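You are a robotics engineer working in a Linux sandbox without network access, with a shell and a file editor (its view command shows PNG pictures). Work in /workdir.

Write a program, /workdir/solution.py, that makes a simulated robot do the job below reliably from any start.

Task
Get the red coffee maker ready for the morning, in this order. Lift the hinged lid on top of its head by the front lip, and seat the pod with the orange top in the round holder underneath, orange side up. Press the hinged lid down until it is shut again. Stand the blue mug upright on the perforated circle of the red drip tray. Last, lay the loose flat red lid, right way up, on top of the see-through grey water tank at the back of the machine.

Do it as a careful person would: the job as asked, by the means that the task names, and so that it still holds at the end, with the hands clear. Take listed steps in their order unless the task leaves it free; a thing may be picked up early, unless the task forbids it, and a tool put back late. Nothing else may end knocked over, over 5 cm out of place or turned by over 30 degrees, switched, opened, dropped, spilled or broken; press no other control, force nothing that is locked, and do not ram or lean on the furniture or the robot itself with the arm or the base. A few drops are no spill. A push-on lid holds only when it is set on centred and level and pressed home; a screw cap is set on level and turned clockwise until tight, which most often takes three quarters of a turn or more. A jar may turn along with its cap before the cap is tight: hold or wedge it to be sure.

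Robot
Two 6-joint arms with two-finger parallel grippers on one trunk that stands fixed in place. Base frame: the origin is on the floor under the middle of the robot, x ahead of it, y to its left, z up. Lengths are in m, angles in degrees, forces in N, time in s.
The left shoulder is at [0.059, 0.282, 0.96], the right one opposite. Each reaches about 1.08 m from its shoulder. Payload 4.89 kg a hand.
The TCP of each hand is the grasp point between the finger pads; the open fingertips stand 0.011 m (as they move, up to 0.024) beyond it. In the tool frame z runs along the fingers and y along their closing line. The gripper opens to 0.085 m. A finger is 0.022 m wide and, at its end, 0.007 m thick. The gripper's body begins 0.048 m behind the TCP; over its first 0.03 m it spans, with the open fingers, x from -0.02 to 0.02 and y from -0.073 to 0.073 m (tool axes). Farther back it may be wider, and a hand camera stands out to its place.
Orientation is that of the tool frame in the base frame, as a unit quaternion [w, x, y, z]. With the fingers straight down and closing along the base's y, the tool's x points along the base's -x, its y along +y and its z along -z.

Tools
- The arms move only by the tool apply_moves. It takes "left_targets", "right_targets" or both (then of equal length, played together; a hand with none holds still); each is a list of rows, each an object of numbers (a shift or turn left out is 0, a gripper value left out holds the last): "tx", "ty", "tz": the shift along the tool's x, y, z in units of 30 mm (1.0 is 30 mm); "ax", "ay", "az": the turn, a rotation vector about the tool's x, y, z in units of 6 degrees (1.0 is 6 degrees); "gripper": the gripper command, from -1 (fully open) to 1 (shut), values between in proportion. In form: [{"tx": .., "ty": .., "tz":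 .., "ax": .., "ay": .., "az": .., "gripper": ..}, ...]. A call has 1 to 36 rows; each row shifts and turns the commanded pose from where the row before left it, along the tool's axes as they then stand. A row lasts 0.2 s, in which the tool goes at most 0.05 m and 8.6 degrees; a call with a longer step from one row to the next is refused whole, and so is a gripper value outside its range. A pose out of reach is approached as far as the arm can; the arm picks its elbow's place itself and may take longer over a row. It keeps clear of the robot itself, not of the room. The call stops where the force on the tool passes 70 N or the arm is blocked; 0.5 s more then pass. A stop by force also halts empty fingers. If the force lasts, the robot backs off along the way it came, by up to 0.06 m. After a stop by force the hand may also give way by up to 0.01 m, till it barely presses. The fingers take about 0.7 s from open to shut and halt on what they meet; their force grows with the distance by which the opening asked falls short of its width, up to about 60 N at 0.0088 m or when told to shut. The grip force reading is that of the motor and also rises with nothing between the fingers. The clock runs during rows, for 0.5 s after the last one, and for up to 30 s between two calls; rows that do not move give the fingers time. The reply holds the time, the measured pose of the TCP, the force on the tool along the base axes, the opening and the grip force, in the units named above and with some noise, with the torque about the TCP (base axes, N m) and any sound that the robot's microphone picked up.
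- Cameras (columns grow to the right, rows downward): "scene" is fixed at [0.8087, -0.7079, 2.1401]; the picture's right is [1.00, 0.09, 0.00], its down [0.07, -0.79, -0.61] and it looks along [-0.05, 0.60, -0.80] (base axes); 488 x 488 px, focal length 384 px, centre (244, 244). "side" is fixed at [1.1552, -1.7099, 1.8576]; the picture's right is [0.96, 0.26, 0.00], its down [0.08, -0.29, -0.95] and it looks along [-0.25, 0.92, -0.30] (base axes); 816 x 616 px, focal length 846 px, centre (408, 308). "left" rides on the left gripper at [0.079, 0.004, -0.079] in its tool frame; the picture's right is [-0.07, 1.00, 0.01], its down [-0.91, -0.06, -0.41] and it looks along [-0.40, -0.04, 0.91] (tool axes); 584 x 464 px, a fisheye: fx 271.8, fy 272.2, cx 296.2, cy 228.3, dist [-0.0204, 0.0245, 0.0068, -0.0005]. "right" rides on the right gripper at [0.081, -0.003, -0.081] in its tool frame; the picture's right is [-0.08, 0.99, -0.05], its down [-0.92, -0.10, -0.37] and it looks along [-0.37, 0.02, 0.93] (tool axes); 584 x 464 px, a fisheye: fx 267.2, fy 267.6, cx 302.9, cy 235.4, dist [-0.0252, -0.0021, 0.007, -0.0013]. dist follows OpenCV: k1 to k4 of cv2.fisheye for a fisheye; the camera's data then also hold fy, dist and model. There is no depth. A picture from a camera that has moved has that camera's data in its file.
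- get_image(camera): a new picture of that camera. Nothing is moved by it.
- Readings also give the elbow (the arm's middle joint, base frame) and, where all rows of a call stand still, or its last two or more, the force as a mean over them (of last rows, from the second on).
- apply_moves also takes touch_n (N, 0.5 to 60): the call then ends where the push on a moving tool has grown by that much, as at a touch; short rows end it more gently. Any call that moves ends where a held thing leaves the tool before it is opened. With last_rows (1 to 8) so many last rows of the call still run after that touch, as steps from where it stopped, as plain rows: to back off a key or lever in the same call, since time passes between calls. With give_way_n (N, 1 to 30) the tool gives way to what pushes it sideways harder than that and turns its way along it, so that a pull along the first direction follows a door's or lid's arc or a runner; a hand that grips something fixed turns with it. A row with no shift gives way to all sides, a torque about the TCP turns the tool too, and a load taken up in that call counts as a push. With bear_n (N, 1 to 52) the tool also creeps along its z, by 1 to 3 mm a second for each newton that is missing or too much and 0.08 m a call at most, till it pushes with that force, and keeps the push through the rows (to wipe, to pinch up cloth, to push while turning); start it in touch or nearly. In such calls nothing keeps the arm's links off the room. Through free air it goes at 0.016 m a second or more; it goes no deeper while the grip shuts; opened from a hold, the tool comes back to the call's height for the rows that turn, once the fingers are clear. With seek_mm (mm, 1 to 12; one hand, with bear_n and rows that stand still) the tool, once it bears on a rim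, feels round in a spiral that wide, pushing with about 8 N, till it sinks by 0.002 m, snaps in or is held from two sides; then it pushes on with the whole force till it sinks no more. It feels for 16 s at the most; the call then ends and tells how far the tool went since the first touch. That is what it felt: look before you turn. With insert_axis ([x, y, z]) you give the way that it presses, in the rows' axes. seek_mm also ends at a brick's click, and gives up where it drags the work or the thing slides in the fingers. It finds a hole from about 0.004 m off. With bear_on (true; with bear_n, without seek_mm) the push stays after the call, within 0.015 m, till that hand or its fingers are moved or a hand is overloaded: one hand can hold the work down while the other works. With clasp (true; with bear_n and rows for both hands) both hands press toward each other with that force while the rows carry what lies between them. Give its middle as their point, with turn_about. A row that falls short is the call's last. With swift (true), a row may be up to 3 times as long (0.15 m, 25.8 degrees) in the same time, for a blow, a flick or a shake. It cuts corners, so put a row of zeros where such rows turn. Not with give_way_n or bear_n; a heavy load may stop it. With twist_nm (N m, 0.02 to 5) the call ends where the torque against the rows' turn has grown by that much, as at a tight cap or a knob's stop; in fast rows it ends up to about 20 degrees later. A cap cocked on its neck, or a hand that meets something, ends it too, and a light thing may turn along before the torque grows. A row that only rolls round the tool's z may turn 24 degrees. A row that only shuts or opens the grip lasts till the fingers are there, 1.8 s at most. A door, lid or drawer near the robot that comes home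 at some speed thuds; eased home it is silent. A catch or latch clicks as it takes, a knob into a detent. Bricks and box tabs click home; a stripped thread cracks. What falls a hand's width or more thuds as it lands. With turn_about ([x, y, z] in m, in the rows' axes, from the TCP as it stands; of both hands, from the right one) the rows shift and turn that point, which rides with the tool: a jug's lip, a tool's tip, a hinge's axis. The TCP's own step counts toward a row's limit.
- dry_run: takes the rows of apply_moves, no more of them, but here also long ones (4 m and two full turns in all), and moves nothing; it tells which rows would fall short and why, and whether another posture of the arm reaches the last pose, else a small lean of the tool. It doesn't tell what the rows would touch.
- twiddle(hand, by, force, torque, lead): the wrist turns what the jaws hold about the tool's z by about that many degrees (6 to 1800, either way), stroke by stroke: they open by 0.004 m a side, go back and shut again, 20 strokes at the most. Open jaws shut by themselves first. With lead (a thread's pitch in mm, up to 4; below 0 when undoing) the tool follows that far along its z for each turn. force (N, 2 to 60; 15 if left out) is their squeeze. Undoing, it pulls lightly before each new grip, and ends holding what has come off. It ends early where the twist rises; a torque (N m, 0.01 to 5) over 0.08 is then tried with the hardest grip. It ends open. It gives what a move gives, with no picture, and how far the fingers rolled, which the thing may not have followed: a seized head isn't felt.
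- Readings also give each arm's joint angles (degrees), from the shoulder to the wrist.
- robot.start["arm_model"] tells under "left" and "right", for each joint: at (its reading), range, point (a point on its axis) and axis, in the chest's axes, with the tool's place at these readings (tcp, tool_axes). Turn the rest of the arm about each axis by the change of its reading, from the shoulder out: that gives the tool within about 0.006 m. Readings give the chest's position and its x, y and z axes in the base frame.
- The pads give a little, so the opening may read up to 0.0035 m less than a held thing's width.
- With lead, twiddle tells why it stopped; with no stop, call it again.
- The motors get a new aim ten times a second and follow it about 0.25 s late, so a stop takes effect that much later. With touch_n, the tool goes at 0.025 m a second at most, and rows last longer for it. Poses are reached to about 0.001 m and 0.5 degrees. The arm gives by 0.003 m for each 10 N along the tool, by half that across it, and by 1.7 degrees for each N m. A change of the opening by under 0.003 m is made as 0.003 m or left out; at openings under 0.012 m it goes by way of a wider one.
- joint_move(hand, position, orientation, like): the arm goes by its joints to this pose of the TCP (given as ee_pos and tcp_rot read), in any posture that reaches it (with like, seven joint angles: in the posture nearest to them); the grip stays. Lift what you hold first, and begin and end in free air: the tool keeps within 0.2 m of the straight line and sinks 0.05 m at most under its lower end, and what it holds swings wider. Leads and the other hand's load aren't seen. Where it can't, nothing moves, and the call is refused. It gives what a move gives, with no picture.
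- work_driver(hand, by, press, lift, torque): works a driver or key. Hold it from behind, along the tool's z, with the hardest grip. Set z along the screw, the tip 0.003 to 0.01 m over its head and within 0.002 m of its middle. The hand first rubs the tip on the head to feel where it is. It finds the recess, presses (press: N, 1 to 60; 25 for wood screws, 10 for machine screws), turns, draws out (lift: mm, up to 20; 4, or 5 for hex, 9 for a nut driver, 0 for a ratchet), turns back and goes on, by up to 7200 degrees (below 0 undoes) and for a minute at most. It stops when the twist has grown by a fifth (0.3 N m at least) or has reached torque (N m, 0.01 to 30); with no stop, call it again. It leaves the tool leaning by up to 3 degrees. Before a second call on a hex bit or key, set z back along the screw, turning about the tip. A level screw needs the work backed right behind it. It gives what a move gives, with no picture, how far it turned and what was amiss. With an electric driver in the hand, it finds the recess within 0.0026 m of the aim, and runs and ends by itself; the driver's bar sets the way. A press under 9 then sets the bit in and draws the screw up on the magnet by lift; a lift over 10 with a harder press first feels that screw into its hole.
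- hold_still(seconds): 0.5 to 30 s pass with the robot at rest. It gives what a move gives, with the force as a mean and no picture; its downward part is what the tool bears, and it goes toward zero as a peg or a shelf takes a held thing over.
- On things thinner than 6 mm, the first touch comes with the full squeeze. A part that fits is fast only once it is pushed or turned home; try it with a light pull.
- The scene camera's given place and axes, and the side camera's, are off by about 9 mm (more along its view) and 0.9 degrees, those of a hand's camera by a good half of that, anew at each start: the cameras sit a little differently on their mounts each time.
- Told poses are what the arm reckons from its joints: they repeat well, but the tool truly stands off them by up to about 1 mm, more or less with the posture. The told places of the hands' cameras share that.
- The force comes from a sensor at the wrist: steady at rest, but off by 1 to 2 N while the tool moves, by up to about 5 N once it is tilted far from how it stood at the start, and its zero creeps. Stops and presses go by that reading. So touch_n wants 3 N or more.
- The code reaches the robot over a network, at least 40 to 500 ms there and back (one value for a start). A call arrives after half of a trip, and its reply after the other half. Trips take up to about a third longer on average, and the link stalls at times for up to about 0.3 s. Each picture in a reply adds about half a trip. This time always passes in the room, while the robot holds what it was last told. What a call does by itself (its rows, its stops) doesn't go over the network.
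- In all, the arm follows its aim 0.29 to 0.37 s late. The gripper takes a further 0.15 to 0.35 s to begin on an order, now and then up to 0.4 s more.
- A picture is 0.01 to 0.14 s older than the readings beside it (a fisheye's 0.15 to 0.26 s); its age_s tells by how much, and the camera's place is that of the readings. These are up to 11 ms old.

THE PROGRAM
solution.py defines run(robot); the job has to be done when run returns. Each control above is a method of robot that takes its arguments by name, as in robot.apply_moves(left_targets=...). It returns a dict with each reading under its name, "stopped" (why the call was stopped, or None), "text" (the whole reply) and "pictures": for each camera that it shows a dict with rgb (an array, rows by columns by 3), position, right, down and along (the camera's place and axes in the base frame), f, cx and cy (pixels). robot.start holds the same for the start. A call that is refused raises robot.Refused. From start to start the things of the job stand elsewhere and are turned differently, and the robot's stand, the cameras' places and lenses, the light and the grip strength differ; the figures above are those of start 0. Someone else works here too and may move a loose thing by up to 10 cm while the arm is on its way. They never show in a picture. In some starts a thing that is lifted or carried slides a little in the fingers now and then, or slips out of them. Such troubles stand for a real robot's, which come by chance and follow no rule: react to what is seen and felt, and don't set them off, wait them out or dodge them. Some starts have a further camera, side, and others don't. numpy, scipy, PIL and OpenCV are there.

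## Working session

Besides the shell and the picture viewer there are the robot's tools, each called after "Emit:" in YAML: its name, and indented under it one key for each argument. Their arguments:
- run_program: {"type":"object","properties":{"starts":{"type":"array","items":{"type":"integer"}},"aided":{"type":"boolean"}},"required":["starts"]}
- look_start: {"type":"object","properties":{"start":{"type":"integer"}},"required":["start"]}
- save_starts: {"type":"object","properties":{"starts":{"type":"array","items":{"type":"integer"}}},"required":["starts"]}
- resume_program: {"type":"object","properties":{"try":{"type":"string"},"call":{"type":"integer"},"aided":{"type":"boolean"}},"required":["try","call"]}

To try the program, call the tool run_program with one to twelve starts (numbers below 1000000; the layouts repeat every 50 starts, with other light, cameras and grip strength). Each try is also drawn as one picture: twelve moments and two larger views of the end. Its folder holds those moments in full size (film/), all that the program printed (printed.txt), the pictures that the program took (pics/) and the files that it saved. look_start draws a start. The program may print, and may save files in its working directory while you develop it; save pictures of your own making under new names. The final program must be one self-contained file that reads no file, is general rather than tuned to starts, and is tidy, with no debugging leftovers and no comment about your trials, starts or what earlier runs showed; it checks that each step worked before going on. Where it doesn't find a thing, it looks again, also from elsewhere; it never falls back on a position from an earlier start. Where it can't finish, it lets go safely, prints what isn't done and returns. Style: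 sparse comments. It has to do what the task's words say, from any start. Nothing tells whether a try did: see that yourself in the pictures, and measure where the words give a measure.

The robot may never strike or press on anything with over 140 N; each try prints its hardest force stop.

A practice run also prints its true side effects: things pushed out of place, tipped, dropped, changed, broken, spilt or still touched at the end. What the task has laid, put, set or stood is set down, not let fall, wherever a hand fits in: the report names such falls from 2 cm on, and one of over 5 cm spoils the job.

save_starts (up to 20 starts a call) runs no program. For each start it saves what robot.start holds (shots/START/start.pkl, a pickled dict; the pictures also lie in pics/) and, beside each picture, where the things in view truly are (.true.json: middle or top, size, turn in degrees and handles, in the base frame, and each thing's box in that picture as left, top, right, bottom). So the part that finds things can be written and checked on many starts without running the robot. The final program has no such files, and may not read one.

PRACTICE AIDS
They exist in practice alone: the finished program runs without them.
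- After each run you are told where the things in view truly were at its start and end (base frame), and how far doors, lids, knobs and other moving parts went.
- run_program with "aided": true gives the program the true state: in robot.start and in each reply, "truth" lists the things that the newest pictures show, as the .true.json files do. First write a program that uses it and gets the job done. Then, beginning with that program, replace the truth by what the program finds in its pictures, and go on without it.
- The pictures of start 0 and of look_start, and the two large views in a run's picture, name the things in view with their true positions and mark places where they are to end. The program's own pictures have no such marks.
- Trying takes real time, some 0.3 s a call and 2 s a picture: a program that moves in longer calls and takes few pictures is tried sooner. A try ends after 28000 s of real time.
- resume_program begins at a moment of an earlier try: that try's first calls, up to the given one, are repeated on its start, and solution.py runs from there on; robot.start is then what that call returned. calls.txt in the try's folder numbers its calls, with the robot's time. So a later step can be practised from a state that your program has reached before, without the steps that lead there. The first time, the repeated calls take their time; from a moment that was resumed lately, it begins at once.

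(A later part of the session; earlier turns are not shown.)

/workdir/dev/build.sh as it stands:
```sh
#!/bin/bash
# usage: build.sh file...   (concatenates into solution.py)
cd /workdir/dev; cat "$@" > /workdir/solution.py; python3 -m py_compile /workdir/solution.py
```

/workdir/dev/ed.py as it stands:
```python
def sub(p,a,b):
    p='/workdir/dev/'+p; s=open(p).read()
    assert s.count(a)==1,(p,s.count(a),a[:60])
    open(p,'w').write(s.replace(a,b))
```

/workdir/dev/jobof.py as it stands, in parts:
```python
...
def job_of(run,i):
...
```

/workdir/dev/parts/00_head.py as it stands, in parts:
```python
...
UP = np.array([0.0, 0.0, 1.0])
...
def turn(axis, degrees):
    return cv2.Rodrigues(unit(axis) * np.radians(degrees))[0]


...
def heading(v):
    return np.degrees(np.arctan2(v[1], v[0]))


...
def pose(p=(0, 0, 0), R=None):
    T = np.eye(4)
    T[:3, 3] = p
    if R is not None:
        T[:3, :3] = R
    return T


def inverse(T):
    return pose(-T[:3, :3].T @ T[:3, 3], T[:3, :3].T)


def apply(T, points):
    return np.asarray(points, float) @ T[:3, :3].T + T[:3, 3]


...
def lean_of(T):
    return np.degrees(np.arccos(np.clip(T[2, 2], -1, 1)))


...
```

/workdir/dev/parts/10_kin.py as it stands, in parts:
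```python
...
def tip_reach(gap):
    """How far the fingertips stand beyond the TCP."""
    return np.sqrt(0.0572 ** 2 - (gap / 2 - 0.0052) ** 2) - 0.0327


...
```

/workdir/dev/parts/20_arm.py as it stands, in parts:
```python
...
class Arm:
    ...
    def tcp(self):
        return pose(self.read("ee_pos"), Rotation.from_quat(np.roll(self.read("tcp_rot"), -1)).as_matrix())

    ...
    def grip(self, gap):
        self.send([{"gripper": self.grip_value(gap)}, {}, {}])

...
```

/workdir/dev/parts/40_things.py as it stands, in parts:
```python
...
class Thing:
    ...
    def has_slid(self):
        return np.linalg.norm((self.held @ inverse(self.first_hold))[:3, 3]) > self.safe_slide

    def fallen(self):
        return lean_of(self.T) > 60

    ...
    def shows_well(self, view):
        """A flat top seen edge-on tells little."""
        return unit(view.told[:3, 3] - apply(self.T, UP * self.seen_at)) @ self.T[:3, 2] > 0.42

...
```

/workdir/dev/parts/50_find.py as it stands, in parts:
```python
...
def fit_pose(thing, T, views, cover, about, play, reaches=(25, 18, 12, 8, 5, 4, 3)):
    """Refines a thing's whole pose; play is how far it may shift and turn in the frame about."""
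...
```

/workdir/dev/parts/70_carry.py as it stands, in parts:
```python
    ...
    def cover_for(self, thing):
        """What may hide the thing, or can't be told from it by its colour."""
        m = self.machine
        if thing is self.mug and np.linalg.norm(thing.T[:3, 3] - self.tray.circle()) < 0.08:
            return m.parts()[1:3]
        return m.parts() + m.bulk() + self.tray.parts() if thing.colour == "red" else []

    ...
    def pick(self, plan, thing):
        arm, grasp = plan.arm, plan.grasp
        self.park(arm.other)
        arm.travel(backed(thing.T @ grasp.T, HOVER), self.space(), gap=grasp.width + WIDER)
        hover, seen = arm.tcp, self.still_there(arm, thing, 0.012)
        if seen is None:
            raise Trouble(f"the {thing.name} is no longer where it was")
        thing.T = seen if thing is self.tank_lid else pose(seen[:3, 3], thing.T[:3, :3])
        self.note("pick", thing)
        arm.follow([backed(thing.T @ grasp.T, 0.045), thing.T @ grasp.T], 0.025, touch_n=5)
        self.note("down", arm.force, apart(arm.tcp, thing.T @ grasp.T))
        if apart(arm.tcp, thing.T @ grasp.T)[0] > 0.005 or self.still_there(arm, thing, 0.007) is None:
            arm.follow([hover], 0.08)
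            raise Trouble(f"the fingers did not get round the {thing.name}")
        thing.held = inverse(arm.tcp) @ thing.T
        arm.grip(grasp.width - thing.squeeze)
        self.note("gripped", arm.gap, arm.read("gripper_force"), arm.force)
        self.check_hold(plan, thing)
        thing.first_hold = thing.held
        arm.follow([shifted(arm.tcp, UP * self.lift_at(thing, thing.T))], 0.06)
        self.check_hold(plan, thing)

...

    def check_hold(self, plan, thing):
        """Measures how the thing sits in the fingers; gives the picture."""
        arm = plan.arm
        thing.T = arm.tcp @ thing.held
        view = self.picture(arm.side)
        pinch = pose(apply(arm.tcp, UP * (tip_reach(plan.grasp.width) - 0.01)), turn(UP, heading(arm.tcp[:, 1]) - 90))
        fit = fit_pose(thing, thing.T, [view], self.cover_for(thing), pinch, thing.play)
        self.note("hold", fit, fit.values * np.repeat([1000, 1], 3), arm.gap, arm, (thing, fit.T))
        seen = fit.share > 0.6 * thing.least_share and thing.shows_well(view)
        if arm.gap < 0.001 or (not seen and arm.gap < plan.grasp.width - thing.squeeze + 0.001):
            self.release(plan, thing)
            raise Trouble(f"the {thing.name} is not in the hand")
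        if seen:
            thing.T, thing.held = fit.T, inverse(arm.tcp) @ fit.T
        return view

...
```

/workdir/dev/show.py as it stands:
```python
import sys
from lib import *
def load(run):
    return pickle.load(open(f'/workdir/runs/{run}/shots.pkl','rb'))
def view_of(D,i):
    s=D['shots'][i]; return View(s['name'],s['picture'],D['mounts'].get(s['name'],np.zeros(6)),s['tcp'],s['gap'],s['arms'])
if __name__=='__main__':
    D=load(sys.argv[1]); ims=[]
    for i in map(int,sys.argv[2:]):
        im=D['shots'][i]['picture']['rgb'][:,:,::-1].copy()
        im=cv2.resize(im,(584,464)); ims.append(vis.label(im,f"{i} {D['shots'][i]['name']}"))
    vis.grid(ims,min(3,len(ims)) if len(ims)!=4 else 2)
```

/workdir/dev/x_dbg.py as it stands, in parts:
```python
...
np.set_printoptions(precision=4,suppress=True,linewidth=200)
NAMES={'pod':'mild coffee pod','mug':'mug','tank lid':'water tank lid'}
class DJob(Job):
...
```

```bash
cd /workdir/dev; cat parts/00_head.py parts/20_arm.py parts/40_things.py
```

```text
"""Readies the pod coffee maker: pod in, lid shut, mug on the tray, lid on the tank."""
from collections import namedtuple
from functools import partial
from itertools import product

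import cv2
import numpy as np
from scipy import ndimage
from scipy.optimize import minimize
from scipy.spatial.transform import Rotation

UP = np.array([0.0, 0.0, 1.0])
SIDES = ("left", "right")
FULL_GAP = 0.085
REST = np.array([-10.0, -25.0, 75.0, 50.0, 90.0, 0.0])
HOVER, LIFT, WIDER = 0.06, 0.019, 0.022
Grasp = namedtuple("Grasp", "T width cost")
Plan = namedtuple("Plan", "cost arm grasp goal")


class Trouble(Exception):
    """A step did not work out."""


# ---------------------------------------------------------------- geometry

def unit(v):
    v = np.asarray(v, float)
    return v / np.maximum(np.linalg.norm(v, axis=-1, keepdims=True), 1e-12)


def wrap(degrees):
    return (degrees + 180.0) % 360.0 - 180.0


def turn(axis, degrees):
    return cv2.Rodrigues(unit(axis) * np.radians(degrees))[0]


def rotvec(R):
    return Rotation.from_matrix(R).as_rotvec()


def heading(v):
    return np.degrees(np.arctan2(v[1], v[0]))


def level(degrees):
    return np.array([np.cos(np.radians(degrees)), np.sin(np.radians(degrees)), 0.0])


def pose(p=(0, 0, 0), R=None):
    T = np.eye(4)
    T[:3, 3] = p
    if R is not None:
        T[:3, :3] = R
    return T


def inverse(T):
    return pose(-T[:3, :3].T @ T[:3, 3], T[:3, :3].T)


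def apply(T, points):
    return np.asarray(points, float) @ T[:3, :3].T + T[:3, 3]


def shifted(T, by):
    return pose(T[:3, 3] + by, T[:3, :3])


def spun(T, yaws):
    return [T @ pose(R=turn(UP, yaw)) for yaw in yaws]


def apart(A, B):
    """Distance and angle between two poses."""
    return (np.linalg.norm(A[:3, 3] - B[:3, 3]),
            np.degrees(np.linalg.norm(rotvec(A[:3, :3].T @ B[:3, :3]))))


def between(A, B, t):
    R = A[:3, :3] @ cv2.Rodrigues(rotvec(A[:3, :3].T @ B[:3, :3]) * t)[0]
    return pose(A[:3, 3] + t * (B[:3, 3] - A[:3, 3]), R)


def lean_of(T):
    return np.degrees(np.arccos(np.clip(T[2, 2], -1, 1)))


def tool_axes(azimuth, tilt, roll=0.0):
    """Fingers tilted from straight down toward azimuth; roll 0 has the camera below, 180 on top."""
    down = np.diag([-1.0, 1.0, -1.0])
    return turn(UP, azimuth) @ turn((0, 1, 0), -tilt) @ down @ turn(UP, roll)


# ---------------------------------------------------------------- moving an arm

class Arm:
    def __init__(self, side, job):
        self.side, self.job = side, job
        self.kin = Kinematics(side, job.robot.start)
        self.eye = inverse(self.tcp) @ told_pose(job.robot.start["pictures"][side])

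    def read(self, name):
        return np.array(self.job.reply[f"{self.side}_{name}"], float)

    @property
    def tcp(self):
        return pose(self.read("ee_pos"), Rotation.from_quat(np.roll(self.read("tcp_rot"), -1)).as_matrix())

    @property
    def joints(self):
        return np.delete(self.read("joint angles"), 2)

    @property
    def gap(self):
        return float(self.read("finger_gap"))

    @property
    def force(self):
        return self.read("ft_force")

    @property
    def other(self):
        return self.job.arms[SIDES[self.side == "left"]]

    def clearance(self, q, space, hand=None, alone=False):
        """Least distance to the room, to the arm's own links and to the other arm."""
        centres, radii = self.kin.balls(q, hand_balls(self.gap) if hand is None else hand)

        def gaps(a, ra, b, rb):
            return (np.linalg.norm(a[:, :, None] - b[:, None], axis=-1) - ra[:, None] - rb).min((1, 2))

        best = (space.distance(centres) - radii).min(1)
        own = gaps(centres[:, WRIST_BALLS:], radii[WRIST_BALLS:], centres[:, :ARM_BALLS], radii[:ARM_BALLS])
        folded = gaps(centres[:, ARM_BALLS:], radii[ARM_BALLS:], centres[:, :5], radii[:5])
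        best = np.minimum(best, np.minimum(own, folded) - 0.005)
        if not alone:
            theirs = self.other.kin.balls(self.other.joints, hand_balls(FULL_GAP))
            best = np.minimum(best, gaps(centres, radii, *theirs) - 0.03)
        return best

    def rate(self, poses, space, hand=None):
        """Clearance and joint angles at each pose, the other arm left aside; -1 where out of reach."""
        q = self.kin.solve(poses)
        clear = np.full(len(q), -1.0)
        good = np.flatnonzero(~np.isnan(q[:, 0]))
        for part in np.array_split(good, len(good) // 500 + 1):
            if len(part):
                clear[part] = self.clearance(q[part], space, hand, alone=True)
        return clear, q

    def send(self, rows, **options):
        for i in range(0, len(rows), 36):
            reply = self.job.call("apply_moves", **{f"{self.side}_targets": rows[i:i + 36]}, **options)
            if reply["stopped"]:
                return reply["stopped"]
            if "out of reach" in reply["text"]:
                return "out of reach"
        return None

    def follow(self, poses, speed=0.2, spin=38.0, gap=None, **options):
        """Goes along the poses with a soft start and end; gives the reason if it was stopped."""
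        poses = [self.tcp] + list(poses)
        costs = [max(d / speed, a / spin, 1e-6) / 0.2 for d, a in map(apart, poses, poses[1:])]
        marks = np.concatenate([[0], np.cumsum(costs)])
        if marks[-1] < 0.5:
            steps = np.ones(1)
        else:
            steps = np.concatenate([[0.5], np.ones(int(np.ceil(marks[-1])) - 1), [0.5]])
        rows, last = [], poses[0]
        for mark in np.cumsum(steps) / steps.sum() * marks[-1]:
            i = int(np.clip(np.searchsorted(marks, mark) - 1, 0, len(costs) - 1))
            now = between(poses[i], poses[i + 1], (mark - marks[i]) / costs[i])
            change = inverse(last) @ now
            values = np.concatenate([change[:3, 3] / 0.03, np.degrees(rotvec(change[:3, :3])) / 6])
            rows.append(dict(zip(("tx", "ty", "tz", "ax", "ay", "az"), map(float, values))))
            last = now
        if gap is not None:
            rows[0]["gripper"] = self.grip_value(gap)
        return self.send(rows + [{}, {}], **options)

    @staticmethod
    def grip_value(gap):
        return float(np.clip(1 - 2 * gap / FULL_GAP, -1, 1))

    def grip(self, gap):
        self.send([{"gripper": self.grip_value(gap)}, {}, {}])

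    def travel(self, goal, space, speed=0.22, gap=None):
        """Goes through free space to a pose or to joint angles."""
        q = goal if np.ndim(goal) == 1 else self.kin.solve(goal)[0]
        if np.isnan(q[0]):
            raise Trouble(f"a pose is out of the {self.side} arm's reach")
        path = find_path(lambda line: self.clearance(line, space), self.joints, q, self.kin.low, self.kin.high)
        if path is None:
            raise Trouble(f"the {self.side} arm has no free way")
        poses = list(self.kin.forward(np.vstack([line_between(a, b)[1:] for a, b in zip(path, path[1:])])))
        stopped = self.follow(poses, speed, gap=gap)
        if stopped and (np.array(apart(self.tcp, poses[-1])) > (0.005, 2.0)).any():
            raise Trouble(f"the {self.side} arm was stopped on its way: {stopped}")


# ---------------------------------------------------------------- the machine and the loose things

class Machine:
    """Its frame: origin on the counter under the hinge, x along the hinge, y to the back.

    Lengths here are proportions, to be multiplied by the scale that the pictures give.
    """

    HINGE = np.array([0.0, 0.0, 0.298])
    BAR = np.array([0.0, -0.124, 0.3503])
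    BAR_RADIUS = 0.0061
    LIP = np.array([0.0, -0.124, 0.313])
    RECESS, RECESS_RADIUS = np.array([-0.019, -0.094, 0.3048]), 0.03  # the rounded corner under the lip
    HOLDER = np.array([0.0, -0.076, 0.2572])
    HOLDER_RIM = 0.2966
    TANK_TOP = np.array([0.0215, 0.1024, 0.2713])
    FIXED = [slab(-0.0643, 0.108, -0.0303, 0.063, ((0, 0.012), (0.004, 0.004), (0.012, 0), (0.263, 0),
                                                   (0.2715, 0.004), (0.2753, 0.012)), 0.021, 0.021),
             slab(-0.0513, 0.0513, -0.1266, -0.02, ((0.1854, 0), (0.2728, 0)), 0.031, 0),
             slab(-0.049, 0.049, -0.124, 0.0, ((0.27, 0), (0.2966, 0)), 0.03, 0)]
    BOW = np.array([(0.0476, -0.0202, 0.3218), (0.0436, -0.0942, 0.3432), (0.0271, -0.1238, 0.35),
                    (-0.0271, -0.1238, 0.35), (-0.0436, -0.0942, 0.3432), (-0.0476, -0.0202, 0.3218)])
    LID = [block((-0.049, -0.1, 0.2966), (0.049, 0.0, 0.313)),
           slab(-0.049, 0.049, -0.124, 0.0, ((0.313, 0), (0.3264, 0)), 0.03, 0),
           *(np.vstack([a + 0.0061 * BALL, b + 0.0061 * BALL]) for a, b in zip(BOW, BOW[1:]))]
    TANK = slab(-0.081, 0.081, -0.0355, 0.0355, ((-0.2713, 0), (0, 0)), 0.017, 0.017)

    def __init__(self, values):
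        self.values = np.array(values, float)
        self.counter, self.yaw, self.scale, self.angle = self.values[2:]
        self.T = pose(self.values[:3], turn(UP, self.yaw))
        self.along_counter = self.T @ pose(R=turn(UP, 25.0))

    def at(self, point):
        return apply(self.T, np.array(point) * self.scale)

    def lid_frame(self, angle):
        hinge = self.HINGE * self.scale
        return self.T @ pose(hinge, turn((-1, 0, 0), angle)) @ pose(-hinge)

    def parts(self):
        return placed(self.T, self.FIXED, self.scale) + placed(self.lid_frame(self.angle), self.LID, self.scale)

    def bulk(self):
        """All that is red, in few parts."""
        parts = self.parts()
        return [parts[0], np.vstack(parts[1:3]), np.vstack(parts[3:5]),
                self.at(self.TANK * (1, 1, -0.21) + self.TANK_TOP * (1, 1, 0))]

    def tank(self):
        return [self.at(self.TANK + self.TANK_TOP)]

    def on_counter(self, points, margin=0.0):
        u, v, _ = (apply(inverse(self.along_counter), points) / self.scale).T
        return np.all((u > margin - 0.34) & (u < 0.4) & (v > -1.35) & (v < 0.6))

    def add_to(self, space, lid, top):
        k = self.scale
        space.add(self.T, (-0.065, -0.034, 0), (0.108, 0.141, 0.276), 0.016, k)
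        space.add(self.T, (-0.052, -0.127, 0.185), (0.052, 0.02, 0.297), 0.03, k)
        if lid:
            for back, height in ((0.0, 0.327), (-0.025, 0.34), (-0.06, 0.356)):
                space.add(self.lid_frame(self.angle), (-0.051, -0.129, 0.297), (0.051, back, height), 0.012, k)
        # Its surroundings, with room to spare: paper roll, counter, wall, wall cupboard, tap, crockery.
        space.add(self.T, (-0.08, 0.21, 0), (0.15, 0.44, 0.36), 0.1, k)
        for low, high in (((-0.312, -2, -1.2), (1, 2, top)), ((-2, 0.62, -1), (2, 2, 2)), ((0.12, 0.25, 0.45), (2, 2, 2)),
                          ((0.12, -0.3, 0), (0.5, -0.17, 0.52)), ((-0.01, -1.4, 0), (0.6, -0.625, 0.11))):
            space.add(self.along_counter, low, high, 0.0, k)


class Tray:
    """Its numbers: x, y, yaw, half length, half width, height."""

    SHAPE = slab(-0.082, 0.082, -0.055, 0.055, ((0, 0.0012), (1, 0)), 0.034, 0.006) / (0.082, 0.055, 1)

    def __init__(self, machine, values=None):
        if values is None:
            values = [*machine.at((0.019, -0.113, 0))[:2], machine.yaw, *np.array([0.082, 0.055, 0.035]) * machine.scale]
        self.values = np.array(values, float)
        self.size = self.values[3:]
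        self.T = pose((*self.values[:2], machine.counter), turn(UP, self.values[2]))

    def parts(self):
        return [apply(self.T, self.SHAPE * self.size)]

    def circle(self):
        return apply(self.T, self.size * (-0.254, 0.045, 1.03))

    def add_to(self, space):
        space.add(self.T, self.size * (-1, -1, 0), self.size, 0.006)


class Thing:
    """A loose thing. Its frame has the origin in the middle of its foot and z up when it stands."""

    size = size_spread = np.zeros(0)
    least_share = 0.55
    drop, squeeze, safe_slide = 0.0, FULL_GAP, 0.0045
    offsets = ((0, -0.003), (0, 0.003), (-0.003, 0), (0.003, 0), (0, -0.0055), (0, 0.0055), (0, 0.0001))

    def __init__(self, scale):
        self.k = scale
        self.T = self.missed_at = None
        self.held = self.first_hold = None  # poses in the tool frame

    def has_slid(self):
        return np.linalg.norm((self.held @ inverse(self.first_hold))[:3, 3]) > self.safe_slide

    def fallen(self):
        return lean_of(self.T) > 60

    def sits_at(self, goal):
        x, y, z = apply(inverse(goal) @ self.T, UP * self.seen_at) - UP * self.seen_at
        return (np.array([np.hypot(x, y), abs(z), lean_of(self.T)]) < self.tolerance).all()

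    def shows_well(self, view):
        """A flat top seen edge-on tells little."""
        return unit(view.told[:3, 3] - apply(self.T, UP * self.seen_at)) @ self.T[:3, 2] > 0.42

    def outlines(self):
        """(colour, function from the size to convex parts)."""
        return [(self.colour, self.parts)]

    def terms(self, views, state, cover=()):
        """Terms for a Fit whose numbers give the pose and size through state."""
        def shape_for(parts):
            def shape(values):
                T, size = state(values)
                return placed(T, parts(size))
            return shape

        shapes = [(colour, shape_for(parts)) for colour, parts in self.outlines()]
        return [(view, colour, shape, hidden) for view in views for hidden in [view.hidden(cover)]
                for colour, shape in shapes]


def grasp_at(R, contact, behind_tip, width, cost):
    """A grasp that has the contact point that far behind the fingertips."""
    return Grasp(pose(contact + R[:, 2] * (behind_tip - tip_reach(width)), R), width, cost)


class Pod(Thing):
    name, colour = "pod", "orange"
    yaws = symmetry = range(0, 360, 15)
    stopover_yaws = (0,)
    rise, drop, squeeze = 0.055, 0.012, 0.004
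    sights, tolerance = ((15, 32),), (0.008, 0.004, 10.0)
    play = (0.002, 0.0008, 0.004, 5.0, 8.0, 5.0)

    def __init__(self, scale):
        super().__init__(scale)
        self.width, self.height = 0.049 * scale, 0.046 * scale
        self.seen_at, self.extent = self.height, (self.width, self.width)
        self.body = lathe((0, 0.0182), (0.046, 0.0235)) * scale
        on_side = pose(UP * 0.0212 * scale, turn((0, 1, 0), 82)) @ pose(-UP * self.height / 2)
        self.lying = [pose(R=turn(UP, yaw)) @ on_side for yaw in range(0, 360, 20)]
        self.rests = self.lying + [np.eye(4), pose(UP * self.height, turn((0, 1, 0), 180))]

    def parts(self, size):
        return [lathe((self.height, self.width / 2))]

    def balls(self):
        return np.array([(0, 0, 0.018, 0.022), (0, 0, 0.033, 0.026)]) * self.k

    def add_to(self, space):
        space.add(self.T, (-0.025, -0.025, 0), (0.025, 0.025, 0.046), 0.025, self.k)

    def grasps(self):
        """On the rim; if it has fallen over, also round the body or from end to end."""
        out = [grasp_at(tool_axes(azimuth, tilt, roll), UP * self.height, 0.016, self.width, 0.03 * tilt + (roll == 0))
               for azimuth, tilt, roll in product(self.yaws, (15, 25, 35, 45, 55), (0, 180))]
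        if self.fallen():
            out += [grasp_at(tool_axes(*way), UP * 0.55 * self.height, 0.008, 0.87 * self.width, 1.5)
                    for way in product(self.yaws, range(70, 143, 12), (0, 180))]
            out += [grasp_at(tool_axes(azimuth, 90, roll), UP * 0.5 * self.height, 0.008, self.height, 2.5)
                    for azimuth, roll in product(range(-60, 61, 15), (-90, 90))]
        return out


class Mug(Thing):
    """Its handle points along x; its size is radius and height."""

    name, colour = "mug", "blue"
    least_share = 0.28
    yaws, symmetry, stopover_yaws = range(-195, 16, 10), (0,), range(0, 360, 45)
    rise, offsets, safe_slide = 0.014, (), 0.008
    sights, tolerance = ((20, 15),), (0.012, 0.007, 6.0)
    play = (0.0015, 0.001, 0.003, 3.0, 6.0, 3.0)
    WALL = 0.011

    def __init__(self, scale):
        super().__init__(scale)
        self.size, self.size_spread = np.array([0.0407, 0.0995]) * scale, np.array([0.002, 0.005])
        self.seen_at, self.extent = 0.055 * scale, (0.12 * scale, 0.09 * scale)

    @property
    def height(self):
        return self.size[1]

    def parts(self, size):
        r, h = size
        return [lathe((0, r - 0.0046), (0.002, r - 0.002), (0.006, r - 0.0006), (h - 0.002, r), (h, r - 0.002))]

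    def outlines(self):
        return [("blue", self.parts), ("not blue", lambda size: [lathe((size[1] - 0.001, size[0] - 0.0007))])]

    def handle(self, angles=(-100, -67, -33, 0, 33, 67, 100)):
        (r, h), a = self.size, np.radians(angles)
        return np.stack([r + self.k * (0.006 + 0.029 * np.cos(a)), 0 * a, h * (0.55 + 0.3 * np.sin(a))], -1)

    def balls(self):
        r, h = self.size
        wall = [(*(level(a) * (r - 0.017) + UP * z), 0.02) for a in range(0, 360, 60) for z in (0.017, h - 0.017)]
        return np.array(wall + [(*point, 0.009) for point in self.handle()[1:-1]])

    def add_to(self, space):
        r, h = self.size
        space.add(self.T, (-r, -r, 0), (r, r, h), r)
        space.add(self.T, (0, -0.01, 0), (r + 0.04, 0.01, h))

    def grasps(self):
        """On the handle, or on the rim with one finger inside and the tool leaning along the wall."""
        r, h = self.size
        out = [grasp_at(tool_axes(180, tilt, 180), self.handle(100 - tilt), 0.015, 0.0125, 0.5 + abs(tilt - 55) / 20)
               for tilt in (45, 55, 65, 75)]
        for place in range(45, 316, 15):
            for way in (-90, 90):
                for tilt in (20, 35, 42, 49, 56):
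                    slope = np.tan(np.radians(tilt))
                    depth = min(0.012, 0.0105 / slope)
                    contact = level(place) * (r - self.WALL / 2) + level(place + way) * 0.004 * slope + UP * (h - depth)
                    out.append(grasp_at(tool_axes(place + way, tilt), contact, 0.01, self.WALL, 0.05 * tilt))
        return out


class TankLid(Thing):
    name, colour = "tank lid", "red"
    play = (0.0012, 0.0008, 0.004, 2.0, 8.0, 2.0)
    yaws = symmetry = (0, 180)
    stopover_yaws = range(0, 180, 15)
    rise, safe_slide = 0.02, 0.003
    sights, tolerance = ((-30, 12), (-10, 35)), (0.009, 0.003, 2.0)
    SKIRT, PLATE = 0.0065, 0.0105

    def __init__(self, scale):
        super().__init__(scale)
        self.height = 0.022 * scale
        self.seen_at, self.extent = 0.009 * scale, (0.166 * scale, 0.073 * scale)
        self.body = slab(-0.0828, 0.0828, -0.0363, 0.0363, ((self.SKIRT, 0), (self.PLATE, 0.0005)), 0.019, 0.019) * scale

    def parts(self, size):
        return [self.body]

    def balls(self):
        return np.array([(x, y, 0.008, 0.012) for x in np.linspace(-0.072, 0.072, 6) for y in (-0.026, 0.026)]) * self.k

    def add_to(self, space):
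        space.add(self.T, (-0.083, -0.037, 0), (0.083, 0.037, 0.02), 0.019, self.k)

    def grasps(self):
        """On the tab, the fingers' lowest corner on the middle of the plate."""
        out = []
        for azimuth, width, cost in ((0, 0.008, 0), (180, 0.008, 0), (90, 0.04, 1.5), (270, 0.04, 1.5)):
            for tilt in (0, 12, 24, 33, 37, 40, 43, 50, 57, 64):
                s, c = np.sin(np.radians(tilt)), np.cos(np.radians(tilt))
                tip = UP * (self.PLATE * self.k + 0.011 * s) + level(azimuth) * 0.011 * c * min(1.0, tilt / 40)
                out += [grasp_at(tool_axes(azimuth, tilt, roll), tip, 0.0, width * self.k, cost + tilt * (0.03 if roll else 0.1))
                        for roll in (0, 180) if roll or tilt < 30]
        return out
```

```bash
cd /workdir/dev; cat parts/50_find.py; cat brief.py lg.sh ed.py jobof.py t_hold.py
```

```text
# ---------------------------------------------------------------- finding things in pictures

def blobs(mask, least):
    """The pixels (column, row) of each patch, largest first."""
    count, labels, stats, _ = cv2.connectedComponentsWithStats(mask.astype(np.uint8))
    order = [i for i in 1 + np.argsort(-stats[1:, 4]) if stats[i, 4] >= least]
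    return [np.argwhere(labels == i)[:, ::-1] for i in order[:25]]


def agreement(view, parts, colour, hidden):
    """Pixels of the parts that have the colour, less those that don't."""
    shown = view.paint(parts) > hidden
    return float((2 * view.mask(colour)[shown] - 1).sum())


def guess_machine(view):
    """The machine as one view shows it; its distance rests on its usual size."""
    red = cv2.morphologyEx(view.mask("red"), cv2.MORPH_OPEN, np.ones((3, 3), np.uint8))
    red = cv2.morphologyEx(red, cv2.MORPH_CLOSE, np.ones((9, 9), np.uint8))
    eye, best = view.camera()[:3, 3], (0.0, None)
    for pixels in blobs(red, 900)[:3]:
        target = np.zeros_like(red, bool)
        target[pixels[:, 1], pixels[:, 0]] = True
        ray = view.rays(pixels.mean(0))
        for yaw in range(-180, 180, 12):
            middle = eye + ray * 0.25 * view.focal[0] / np.sqrt(len(pixels))
            for _ in range(3):
                machine = Machine([*(middle - 0.17 * UP), yaw, 0.98, 0.0])
                drawn = view.paint(machine.parts()[:5] + Tray(machine).parts())
                m = cv2.moments(drawn, True)
                if not m["m00"]:
                    break
                off = (ray - view.rays([m["m10"] / m["m00"], m["m01"] / m["m00"]])) * np.linalg.norm(middle - eye)
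                middle = eye + (middle + off - eye) * np.sqrt(m["m00"] / len(pixels))
            score = (target & (drawn > 0)).sum() / (target | (drawn > 0)).sum()
            if score > best[0] and 0.55 < machine.counter < 1.3:
                best = score, machine
    return best[1] if best[0] > 0.6 else None


def pixel_area(view, point):
    return (np.linalg.norm(view.told[:3, 3] - point) / view.focal[0]) ** 2


def descend(misfit, steps, evaluations):
    """The change, of about the size of these steps, that makes the misfit least."""
    simplex = np.vstack([np.zeros(len(steps)), np.diag(steps)])
    return minimize(misfit, simplex[0], method="Nelder-Mead", options={"initial_simplex": simplex, "maxfev": evaluations}).x


def place_machine(machine, views, sight=None):
    """Moves a rough guess to where it covers most red and least else, first along the sight it came from."""
    hidden = [view.hidden() for view in views]
    areas = [pixel_area(view, machine.at((0, 0, 0.15))) for view in views]

    def misfit(values):
        m = Machine([*values, machine.angle])
        parts = m.bulk() + Tray(m).parts()
        return 0.3 * (m.scale - 0.98) ** 2 - sum(a * agreement(v, parts, "red", h) for v, h, a in zip(views, hidden, areas))

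    best = machine.values[:5]
    if sight is not None:
        eye = sight.camera()[:3, 3]
        best = min((np.array([*(eye + (best[:3] - eye) * far), machine.yaw, k])
                    for far in np.arange(0.74, 1.2, 0.02) for k in (0.91, 0.98, 1.05)), key=misfit)
    for size in (1.0, -0.4):
        best = best + descend(lambda change: misfit(best + change), size * np.array([0.03, 0.03, 0.03, 8, 0.04]), 80)
    return Machine([*best, machine.angle])


def aim_camera(view, machine):
    """Turns a fixed camera's mount until its picture agrees with the measured machine."""
    parts, hidden = machine.bulk() + Tray(machine).parts(), view.hidden()

    def misfit(angles):
        view.mount[3:5] = angles
        return -agreement(view, parts, "red", hidden)

    view.mount[3:5] = descend(misfit, [1.0, 1.0], 40)


def find_lid_angle(machine, views):
    """The machine with its hinged lid as the views show it."""
    options = [Machine([*machine.values[:5], angle]) for angle in range(0, 85, 4)]
    hidden = [view.hidden(machine.parts()[:3] + Tray(machine).parts()) for view in views]
    return max(options, key=lambda m: sum(agreement(v, m.parts()[3:], "red", h) for v, h in zip(views, hidden)))


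def fit_machine(machine, tray, views, spread, reaches, cameras=(), cover=()):
    def shape(values):
        return Machine(values).parts()

    def behind_tank(view):
        tank = cv2.erode(view.paint([machine.at(Machine.TANK * (1.08, 1.05, -0.24) + Machine.TANK_TOP * (1, 1, 0))]), None)
        return np.maximum(view.hidden(tray.parts() + list(cover)), cv2.dilate(tank, None, iterations=3))

    fit = Fit([(view, "red", shape, behind_tank(view)) for view in views], machine.values, spread, reaches, cameras)
    return Machine(fit.values), fit


def fit_tray(machine, tray, views, search=False):
    def shape(values):
        return Tray(machine, values).parts()

    terms = [(view, "red", shape, view.hidden(machine.parts() + machine.tank())) for view in views]
    values = tray.values
    if search:
        def misfit(change):
            parts = shape(tray.values + np.concatenate([change, np.zeros(3)]))
            return -sum(agreement(view, parts, "red", hidden) for view, _, _, hidden in terms)

        values = values + np.concatenate([descend(misfit, [0.025, 0.025, 15.0], 70), np.zeros(3)])
    fit = Fit(terms, values, [0.01, 0.01, 6.0] + [0.004 if search else 0.0003] * 3, (10, 7, 5, 3, 3))
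    return Tray(machine, fit.values), fit


def fit_standing(thing, T, views, cover, reaches, resize=True):
    """Refines a thing's place and turn. The height may give a little in the fit, but is then kept."""
    def state(v):
        return pose(T[:3, 3] + v[:3], turn(UP, v[3]) @ T[:3, :3]), v[4:]

    spread = [0.02, 0.02, 0.0005, 15.0, *thing.size_spread * (1.0 if resize else 0.02)]
    fit = Fit(thing.terms(views, state, cover), [0, 0, 0, 0, *thing.size], spread, reaches)
    fit.T, fit.size = state(fit.values)
    fit.T[2, 3] = T[2, 3]
    return fit


def fit_pose(thing, T, views, cover, about, play, reaches=(25, 18, 12, 8, 5, 4, 3)):
    """Refines a thing's whole pose; play is how far it may shift and turn in the frame about."""
    def state(v):
        return about @ pose(v[:3], cv2.Rodrigues(np.radians(v[3:]))[0]) @ inverse(about) @ T, thing.size

    fit = Fit(thing.terms(views, state, cover), np.zeros(6), play, reaches)
    fit.T = state(fit.values)[0]
    return fit


def find_thing(thing, view, machine, tray):
    """The best fit of the thing, standing on the counter, to a patch of its colour."""
    cover = machine.parts() + machine.tank() + tray.parts() if thing.colour == "red" else []
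    mask = cv2.morphologyEx(view.mask(thing.colour), cv2.MORPH_CLOSE, np.ones((3, 3), np.uint8))
    eye, fits = view.camera()[:3, 3], []
    for pixels in blobs(mask * (view.hidden(cover) < 0.5), 25):
        points = view.on_plane(pixels, machine.counter + thing.seen_at)[:, :2]
        middle, sides, angle = cv2.minAreaRect((points * 1000).astype(np.float32))
        place = np.array([*np.array(middle) / 1000, machine.counter])
        ratio = np.sort(sides)[::-1] / 1000 / thing.extent
        if not machine.on_counter(place) or ratio.min() < 0.4 or ratio.max() > 1.9:
            continue
        reach = np.clip(0.3 * thing.extent[1] * view.focal[0] / np.linalg.norm(place - eye), 4, 30)
        T = pose(place, turn(UP, angle + 90 * (sides[1] > sides[0])))
        fit = fit_standing(thing, T, [view], cover, np.geomspace(reach, 2.5, 7), resize=view.tcp is not None)
        if fit.share > thing.least_share and fit.count > 12:
            fits.append(fit)
    return max(fits, key=lambda fit: fit.share * np.sqrt(fit.count), default=None)


def hints(thing, view, machine, tray):
    """Places on the counter where the view shows some of the thing's colour."""
    cover = machine.parts() + machine.tank() + tray.parts() if thing.colour == "red" else []
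    mask = view.mask(thing.colour) * (cv2.dilate(view.hidden(cover), None, iterations=4) < 0.5)
    patches = [view.on_plane(pixels, machine.counter + thing.seen_at) for pixels in blobs(mask, 14)]
    return [p.mean(0) for p in patches if machine.on_counter(p.mean(0)) and np.ptp(p, axis=0).max() < 1.8 * thing.extent[0]]


def turn_to_handle(mug, T, views):
    """The mug's pose turned about its axis to where the views show the handle."""
    hidden = [view.hidden(placed(T, mug.parts(mug.size))) for view in views]
    bow = mug.handle()
    handle = [np.vstack([a + block((-4, -6, -4), (4, 6, 4)) / 1000, b + block((-4, -6, -4), (4, 6, 4)) / 1000])
              for a, b in zip(bow, bow[1:])]
    weights = [pixel_area(view, T[:3, 3]) for view in views]
    return max(spun(T, range(0, 360, 3)),
               key=lambda U: sum(w * agreement(v, placed(U, handle), "blue", h) for v, h, w in zip(views, hidden, weights)))



def spot_fallen(pod, view, machine, space):
    """The pixel at which the view shows the pod's pale body, lying any way."""
    shifts, best = np.mgrid[-22:23:2, -22:23:2].reshape(2, -1).T, (0.45, None)
    pale = cv2.blur(np.maximum(view.mask("pale"), view.mask("orange")), (19, 19)) > 0.9
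    pale &= view.hidden(machine.bulk() + machine.tank()) < 0.5
    for pixel in np.mgrid[40:view.size[0]:40, 40:view.size[1]:40].reshape(2, -1).T:
        place = view.on_plane(pixel, machine.counter + pod.height / 2) - UP * pod.height / 2
        if view.inside(pixel, 35) and machine.on_counter(place) and np.linalg.norm(place - view.told[:3, 3]) < 0.5:
            scores = np.max([view.along_edges(apply(pose(place) @ rest, pod.body), shifts) for rest in pod.rests], 0)
            free = space.distance(view.on_plane(pixel + shifts, machine.counter + pod.height / 2) + UP * 0.035) > 0
            scores *= free & pale[tuple((pixel + shifts).T[::-1])]
            if scores.max() > best[0]:
                best = scores.max(), pixel + shifts[scores.argmax()]
    return best[1]


def fit_fallen(pod, views, places):
    """(score, pose) of the pod as it rests near one of the places."""
    def best_shift(T, reach, step):
        moves = np.mgrid[-reach:reach + 1, -reach:reach + 1, :1].reshape(3, -1).T * step
        body, scores = apply(T, pod.body), 0
        for view in views:
            shifts = view.project(body.mean(0) + moves) - view.project(body.mean(0))
            facing = unit(view.told[:3, 3] - apply(T, UP * pod.height)) @ T[:3, 2]
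            top = view.project(apply(T, lathe((pod.height, 0.4 * pod.width)))) + shifts[:, None]
            orange = view.sample(view.mask("orange"), top).mean(1) - 0.25
            scores = scores + view.along_edges(body, shifts) + 0.6 * np.clip(facing - 0.15, 0, 0.5) * orange
        return scores.max() / len(views), shifted(T, moves[scores.argmax()])

    def turned(T, yaw):
        middle = apply(T, UP * pod.height / 2)
        return pose(middle, turn(UP, yaw)) @ shifted(T, -middle)

    rough = sorted((best_shift(pose(place) @ rest, 9, 0.002) for place in places for rest in pod.rests), key=lambda r: -r[0])
    return max((best_shift(turned(T, yaw), 4, 0.0006) for _, T in rough[:4] for yaw in range(-12, 13, 3)), key=lambda r: r[0])
import sys,glob,re
for d in sorted(glob.glob(f'/workdir/runs/{sys.argv[1]}_start*'),key=lambda d:int(d.split('start')[1])):
    out=[]; last=0
    try: L=open(d+'/log.txt').read().split('\n')
    except FileNotFoundError: continue
    for l in L:
        l=re.sub(r' +',' ',l).replace('[ ','[').replace(' ]',']'); h=re.match(r'\[(\d+) p(-?\d+) \d+s\] (.*)',l)
        if not h:
            if 'Error' in l or 'Trouble:' in l: out.append(l[:100])
            continue
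        c,p,t=h.groups(); w=t.split()[0]
        if w=='gripped': last=0
        if w=='plan': out.append('|'+re.sub(r' 0\.0\d+$','',t[5:]).replace(' False','').replace('True','via').replace('left','L').replace('right','R').replace('tank lid','lid'))
        elif w in('TROUBLE','PUT','STOP','REACH','carry','LYING','FINAL','NOTICED') or 'thud' in t: out.append(f'[{c} p{p}] '+re.sub(r'pod err |yaw 0.0 lean |stopped in row .*hand\): |; the comm.*','',t)[:70])
        elif w=='hold' and 'SLID' in t:
            v=float(t.split('SLID ')[1].split()[0])
            if v>last+2.5: out.append(f'slid{v:.0f}'); last=v
        elif w=='pressed': out.append('P'+t.split(']')[0].split()[-1])
        elif w=='inspect': out.append('I'+re.sub(r'inspect fit (\S+)/\d+ (\[.*?\]).*lean (\S+).*',r'\1\2 \3',t))
        elif w=='survey': out.append('S'+re.sub(r'survey fit (\S+)/\d+ .*?(\[.*?\]).*',r'\1\2',t) if 'err' in t else 'S'+t[11:15])
    print(d.split('start')[1]+':',' '.join(out))
#!/bin/bash
# lg.sh run [pattern]
grep -v -E "\] (course|in|gripped|down|pick|hover) " /workdir/runs/$1/log.txt | grep -E "${2:-.}" | sed -E 's/ +/ /g; s/\[ /[/g; s/ size .*//; s/ [0-9]+s\]/]/' | cut -c1-170
def sub(p,a,b):
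    p='/workdir/dev/'+p; s=open(p).read()
    assert s.count(a)==1,(p,s.count(a),a[:60])
    open(p,'w').write(s.replace(a,b))
from show import *
import time
class R_: pass
def job_of(run,i):
    D=load(run); s=D['shots'][i]; r=R_(); r.start=pickle.load(open(f"/workdir/shots/{int(run.split('start')[1])%50}/start.pkl",'rb'))
    job=Job(r); job.note=lambda *a: None
    m=job.machine=Machine(s['machine']); job.tray=Tray(m,s['tray']); job.main=job.nearest_arms(m.at((0.02,-0.02,0.17)))[0]
    job.things=job.pod,job.mug,job.tank_lid=[kind(m.scale) for kind in (Pod,Mug,TankLid)]
    for th,(T,size) in zip(job.things,s['things']): th.T=T; th.size=size
    for side in SIDES: job.reply[side+'_joint angles']=np.insert(REST,2,0)
    return job,D
from jobof import *
import re
from multiprocessing import Pool
cv2.setNumThreads(1)
which=sys.argv[1]; NAME={'mug':'mug','pod':'mild coffee pod'}[which]
PL={'mug':[None,(0.0015,0.001,0.003,3,6,3),(0.0015,0.001,0.003,1,1.5,3),(0.001,0.001,0.003,0.5,0.6,2),(0.0005,0.001,0.002,0.3,0.3,1)],
    'pod':[None,(0.002,0.0008,0.004,5,8,5),(0.001,0.0008,0.004,2,2,2),(0.0005,0.0008,0.004,0.7,0.7,1),(0.002,0.0008,0.004,0.3,0.3,1)]}[which]
def one(d):
    run=d.split('/')[-1]; seqs=[]
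    for l in open(d+'/log.txt'):
        if '] gripped' in l: seqs.append([])
        h=re.search(r' p(\d+) \d+s\] hold.*'+which,l)
        if h and 'SLID' not in l: seqs[-1].append(int(h[1]))
    out=[]
    for seq in [s for s in seqs if len(s)>1]:
        job,D=job_of(run,seq[0]); th=getattr(job,which); S=D['shots']; t=S[seq[0]]['truth'][NAME]; ms=t['size']
        true=inverse(S[seq[0]]['tcp'])@pose(np.array(t['centre'])-level(t['yaw'])*(ms[0]-ms[1])/2-UP*ms[2]/2)
        first=inverse(S[seq[0]]['tcp'])@th.T; row=[]
        v=view_of(D,seq[-1]); T=th.T=v.tcp@first
        for play in PL:
            U=T if play is None else fit_pose(th,T,[v],job.cover_for(th),pose(apply(v.tcp,UP*0.013),turn(UP,heading(v.tcp[:,1])-90)),play).T
            e=(U-v.tcp@true)[:3,3]@turn(UP,heading(v.tcp[:,1])-90)*1000
            row.append([*e[:2],lean_of(inverse(v.tcp@true)@U)])
        out.append(row)
    return out
with Pool(2) as p: R=np.array(sum(p.map(one,sorted(glob.glob('/workdir/runs/03[034]_start*'))),[]))
np.set_printoptions(precision=1,suppress=True,linewidth=200)
print(len(R),'mean | rms | max  (along, across, lean)'); print(np.hstack([R.mean(0),np.sqrt((R**2).mean(0)),np.abs(R).max(0)]))
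```

```bash
cd /workdir/dev; cat > t_seq.py <<'E'
from jobof import *
import re
from multiprocessing import Pool
cv2.setNumThreads(1)
NAMES={'pod':'mild coffee pod','mug':'mug','tank lid':'water tank lid'}
def one(d):
    run=d.split('/')[-1]; seqs=[]; w=None
    for l in open(d+'/log.txt'):
        h=re.search(r'\] plan (pod|mug|tank lid) .* (\S+)$',l.strip())
        if h: name,w=h[1],float(h[2])
        if '] gripped' in l: seqs.append((name,w,[]))
        h=re.search(r' p(\d+) \d+s\] hold',l)
        if h: seqs[-1][2].append((int(h[1]),'SLID' in l))
    out=[]
    for name,w,seq in seqs:
        if len(seq)<3: continue
        job,D=job_of(run,seq[0][0]); th=getattr(job,name.replace(' ','_')); S=D['shots']
        if th.fallen() or S[seq[-1][0]]['gap']<0.001: continue
        pre=inverse(S[seq[0][0]]['tcp'])@th.T; views=[view_of(D,i) for i,_ in seq]; row=[]
        for scheme in (0,1,2):
            th.held=th.first_hold=pre; slid=False
            for n,v in enumerate(views):
                th.T=v.tcp@th.held
                pinch=pose(apply(v.tcp,UP*(tip_reach(w)-0.01)),turn(UP,heading(v.tcp[:,1])-90))
                play=np.array(th.play)
                if scheme==2 and name=='pod': play=np.array((0.001,0.0008,0.004,2,3,2))
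                if scheme==2 and name=='mug': play=np.array((0.0015,0.001,0.003,1.5,2.5,3))
                if scheme and n==0: play=play*(1,1,0.2,0.05,0.05,1)
                start=th.held if scheme==0 or th.has_slid() else th.first_hold
                fit=fit_pose(th,v.tcp@start,[v],job.cover_for(th),pinch,play)
                if fit.share>0.6*th.least_share and th.shows_well(v): th.T,th.held=fit.T,inverse(v.tcp)@fit.T
                if n==0: th.first_hold=th.held
                slid|=th.has_slid()
            t=S[seq[-1][0]]['truth'][NAMES[name]]
            c=apply(th.T,(0.02*th.k if name=='mug' else 0,0,th.height/2))-t['centre']
            row+=[np.hypot(*c[:2])*1000,lean_of(th.T)-t['tilt'],slid]
        out.append((run,name,seq[-1][1],row))
    return out
with Pool(2) as p: R=sum(p.map(one,sorted(glob.glob('/workdir/runs/03[034]_start*'))),[])
pickle.dump(R,open('seq.pkl','wb'))
np.set_printoptions(precision=1,suppress=True,linewidth=200)
for name in NAMES:
    for s in (False,True):
        A=np.array([r[3] for r in R if r[1]==name and r[2]==s],float)
        if len(A): print(name,'slid' if s else '',len(A),'rms',np.sqrt((A**2).mean(0))[[0,1,3,4,6,7]],'max',np.abs(A).max(0)[[0,1,3,4,6,7]],'flag',A.sum(0)[2::3])
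E
time python3 t_seq.py
```

```text
pod  21 rms [2.  1.8 1.8 1.2 1.8 0.9] max [3.4 4.4 3.4 3.1 3.4 2.8] flag [0. 0. 0.]
pod slid 1 rms [51.1 81.8 51.1 81.8 51.1 81.8] max [51.1 81.8 51.1 81.8 51.1 81.8] flag [0. 0. 0.]
mug  23 rms [4.9 4.5 3.  1.8 3.  1.8] max [12.5 14.7  5.5  5.8  5.5  5.8] flag [2. 0. 0.]
mug slid 5 rms [4.1 3.7 4.  3.7 4.  3.7] max [7.  6.7 7.  6.7 7.  6.7] flag [0. 0. 0.]
tank lid  29 rms [0.8 0.9 0.9 0.4 0.9 0.4] max [1.5 2.6 1.6 0.8 1.6 0.8] flag [0. 0. 0.]
tank lid slid 6 rms [1.1 0.6 1.1 0.6 1.1 0.6] max [2.2 1.1 2.3 1.  2.3 1. ] flag [6. 5. 5.]
real	0m24.175s
user	0m43.693s
sys	0m1.256s
```

```bash
cd /workdir/dev; python3 - <<'E'
from ed import sub
sub('parts/70_carry.py','''        thing.held = inverse(arm.tcp) @ thing.T
        arm.grip(''','''        thing.held = thing.first_hold = inverse(arm.tcp) @ thing.T
        arm.grip(''')
sub('parts/70_carry.py','''        self.check_hold(plan, thing)
        thing.first_hold = thing.held''','''        self.check_hold(plan, thing, standing=True)
        thing.first_hold = thing.held''')
sub('parts/70_carry.py','def check_hold(self, plan, thing):','def check_hold(self, plan, thing, standing=False):')
sub('parts/70_carry.py','''        fit = fit_pose(thing, thing.T, [view], self.cover_for(thing), pinch, thing.play)
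''','''        guess = thing.T if thing.has_slid() else arm.tcp @ thing.first_hold
        play = np.multiply(thing.play, (1, 1, 0.2, 0.05, 0.05, 1) if standing else 1)
        fit = fit_pose(thing, guess, [view], self.cover_for(thing), pinch, play)
''')
sub('parts/40_things.py','play = (0.002, 0.0008, 0.004, 5.0, 8.0, 5.0)','play = (0.0012, 0.0008, 0.004, 2.0, 4.0, 2.0)')
E
./build.sh parts/*.py x_dbg.py
```

```text
(no output)
```

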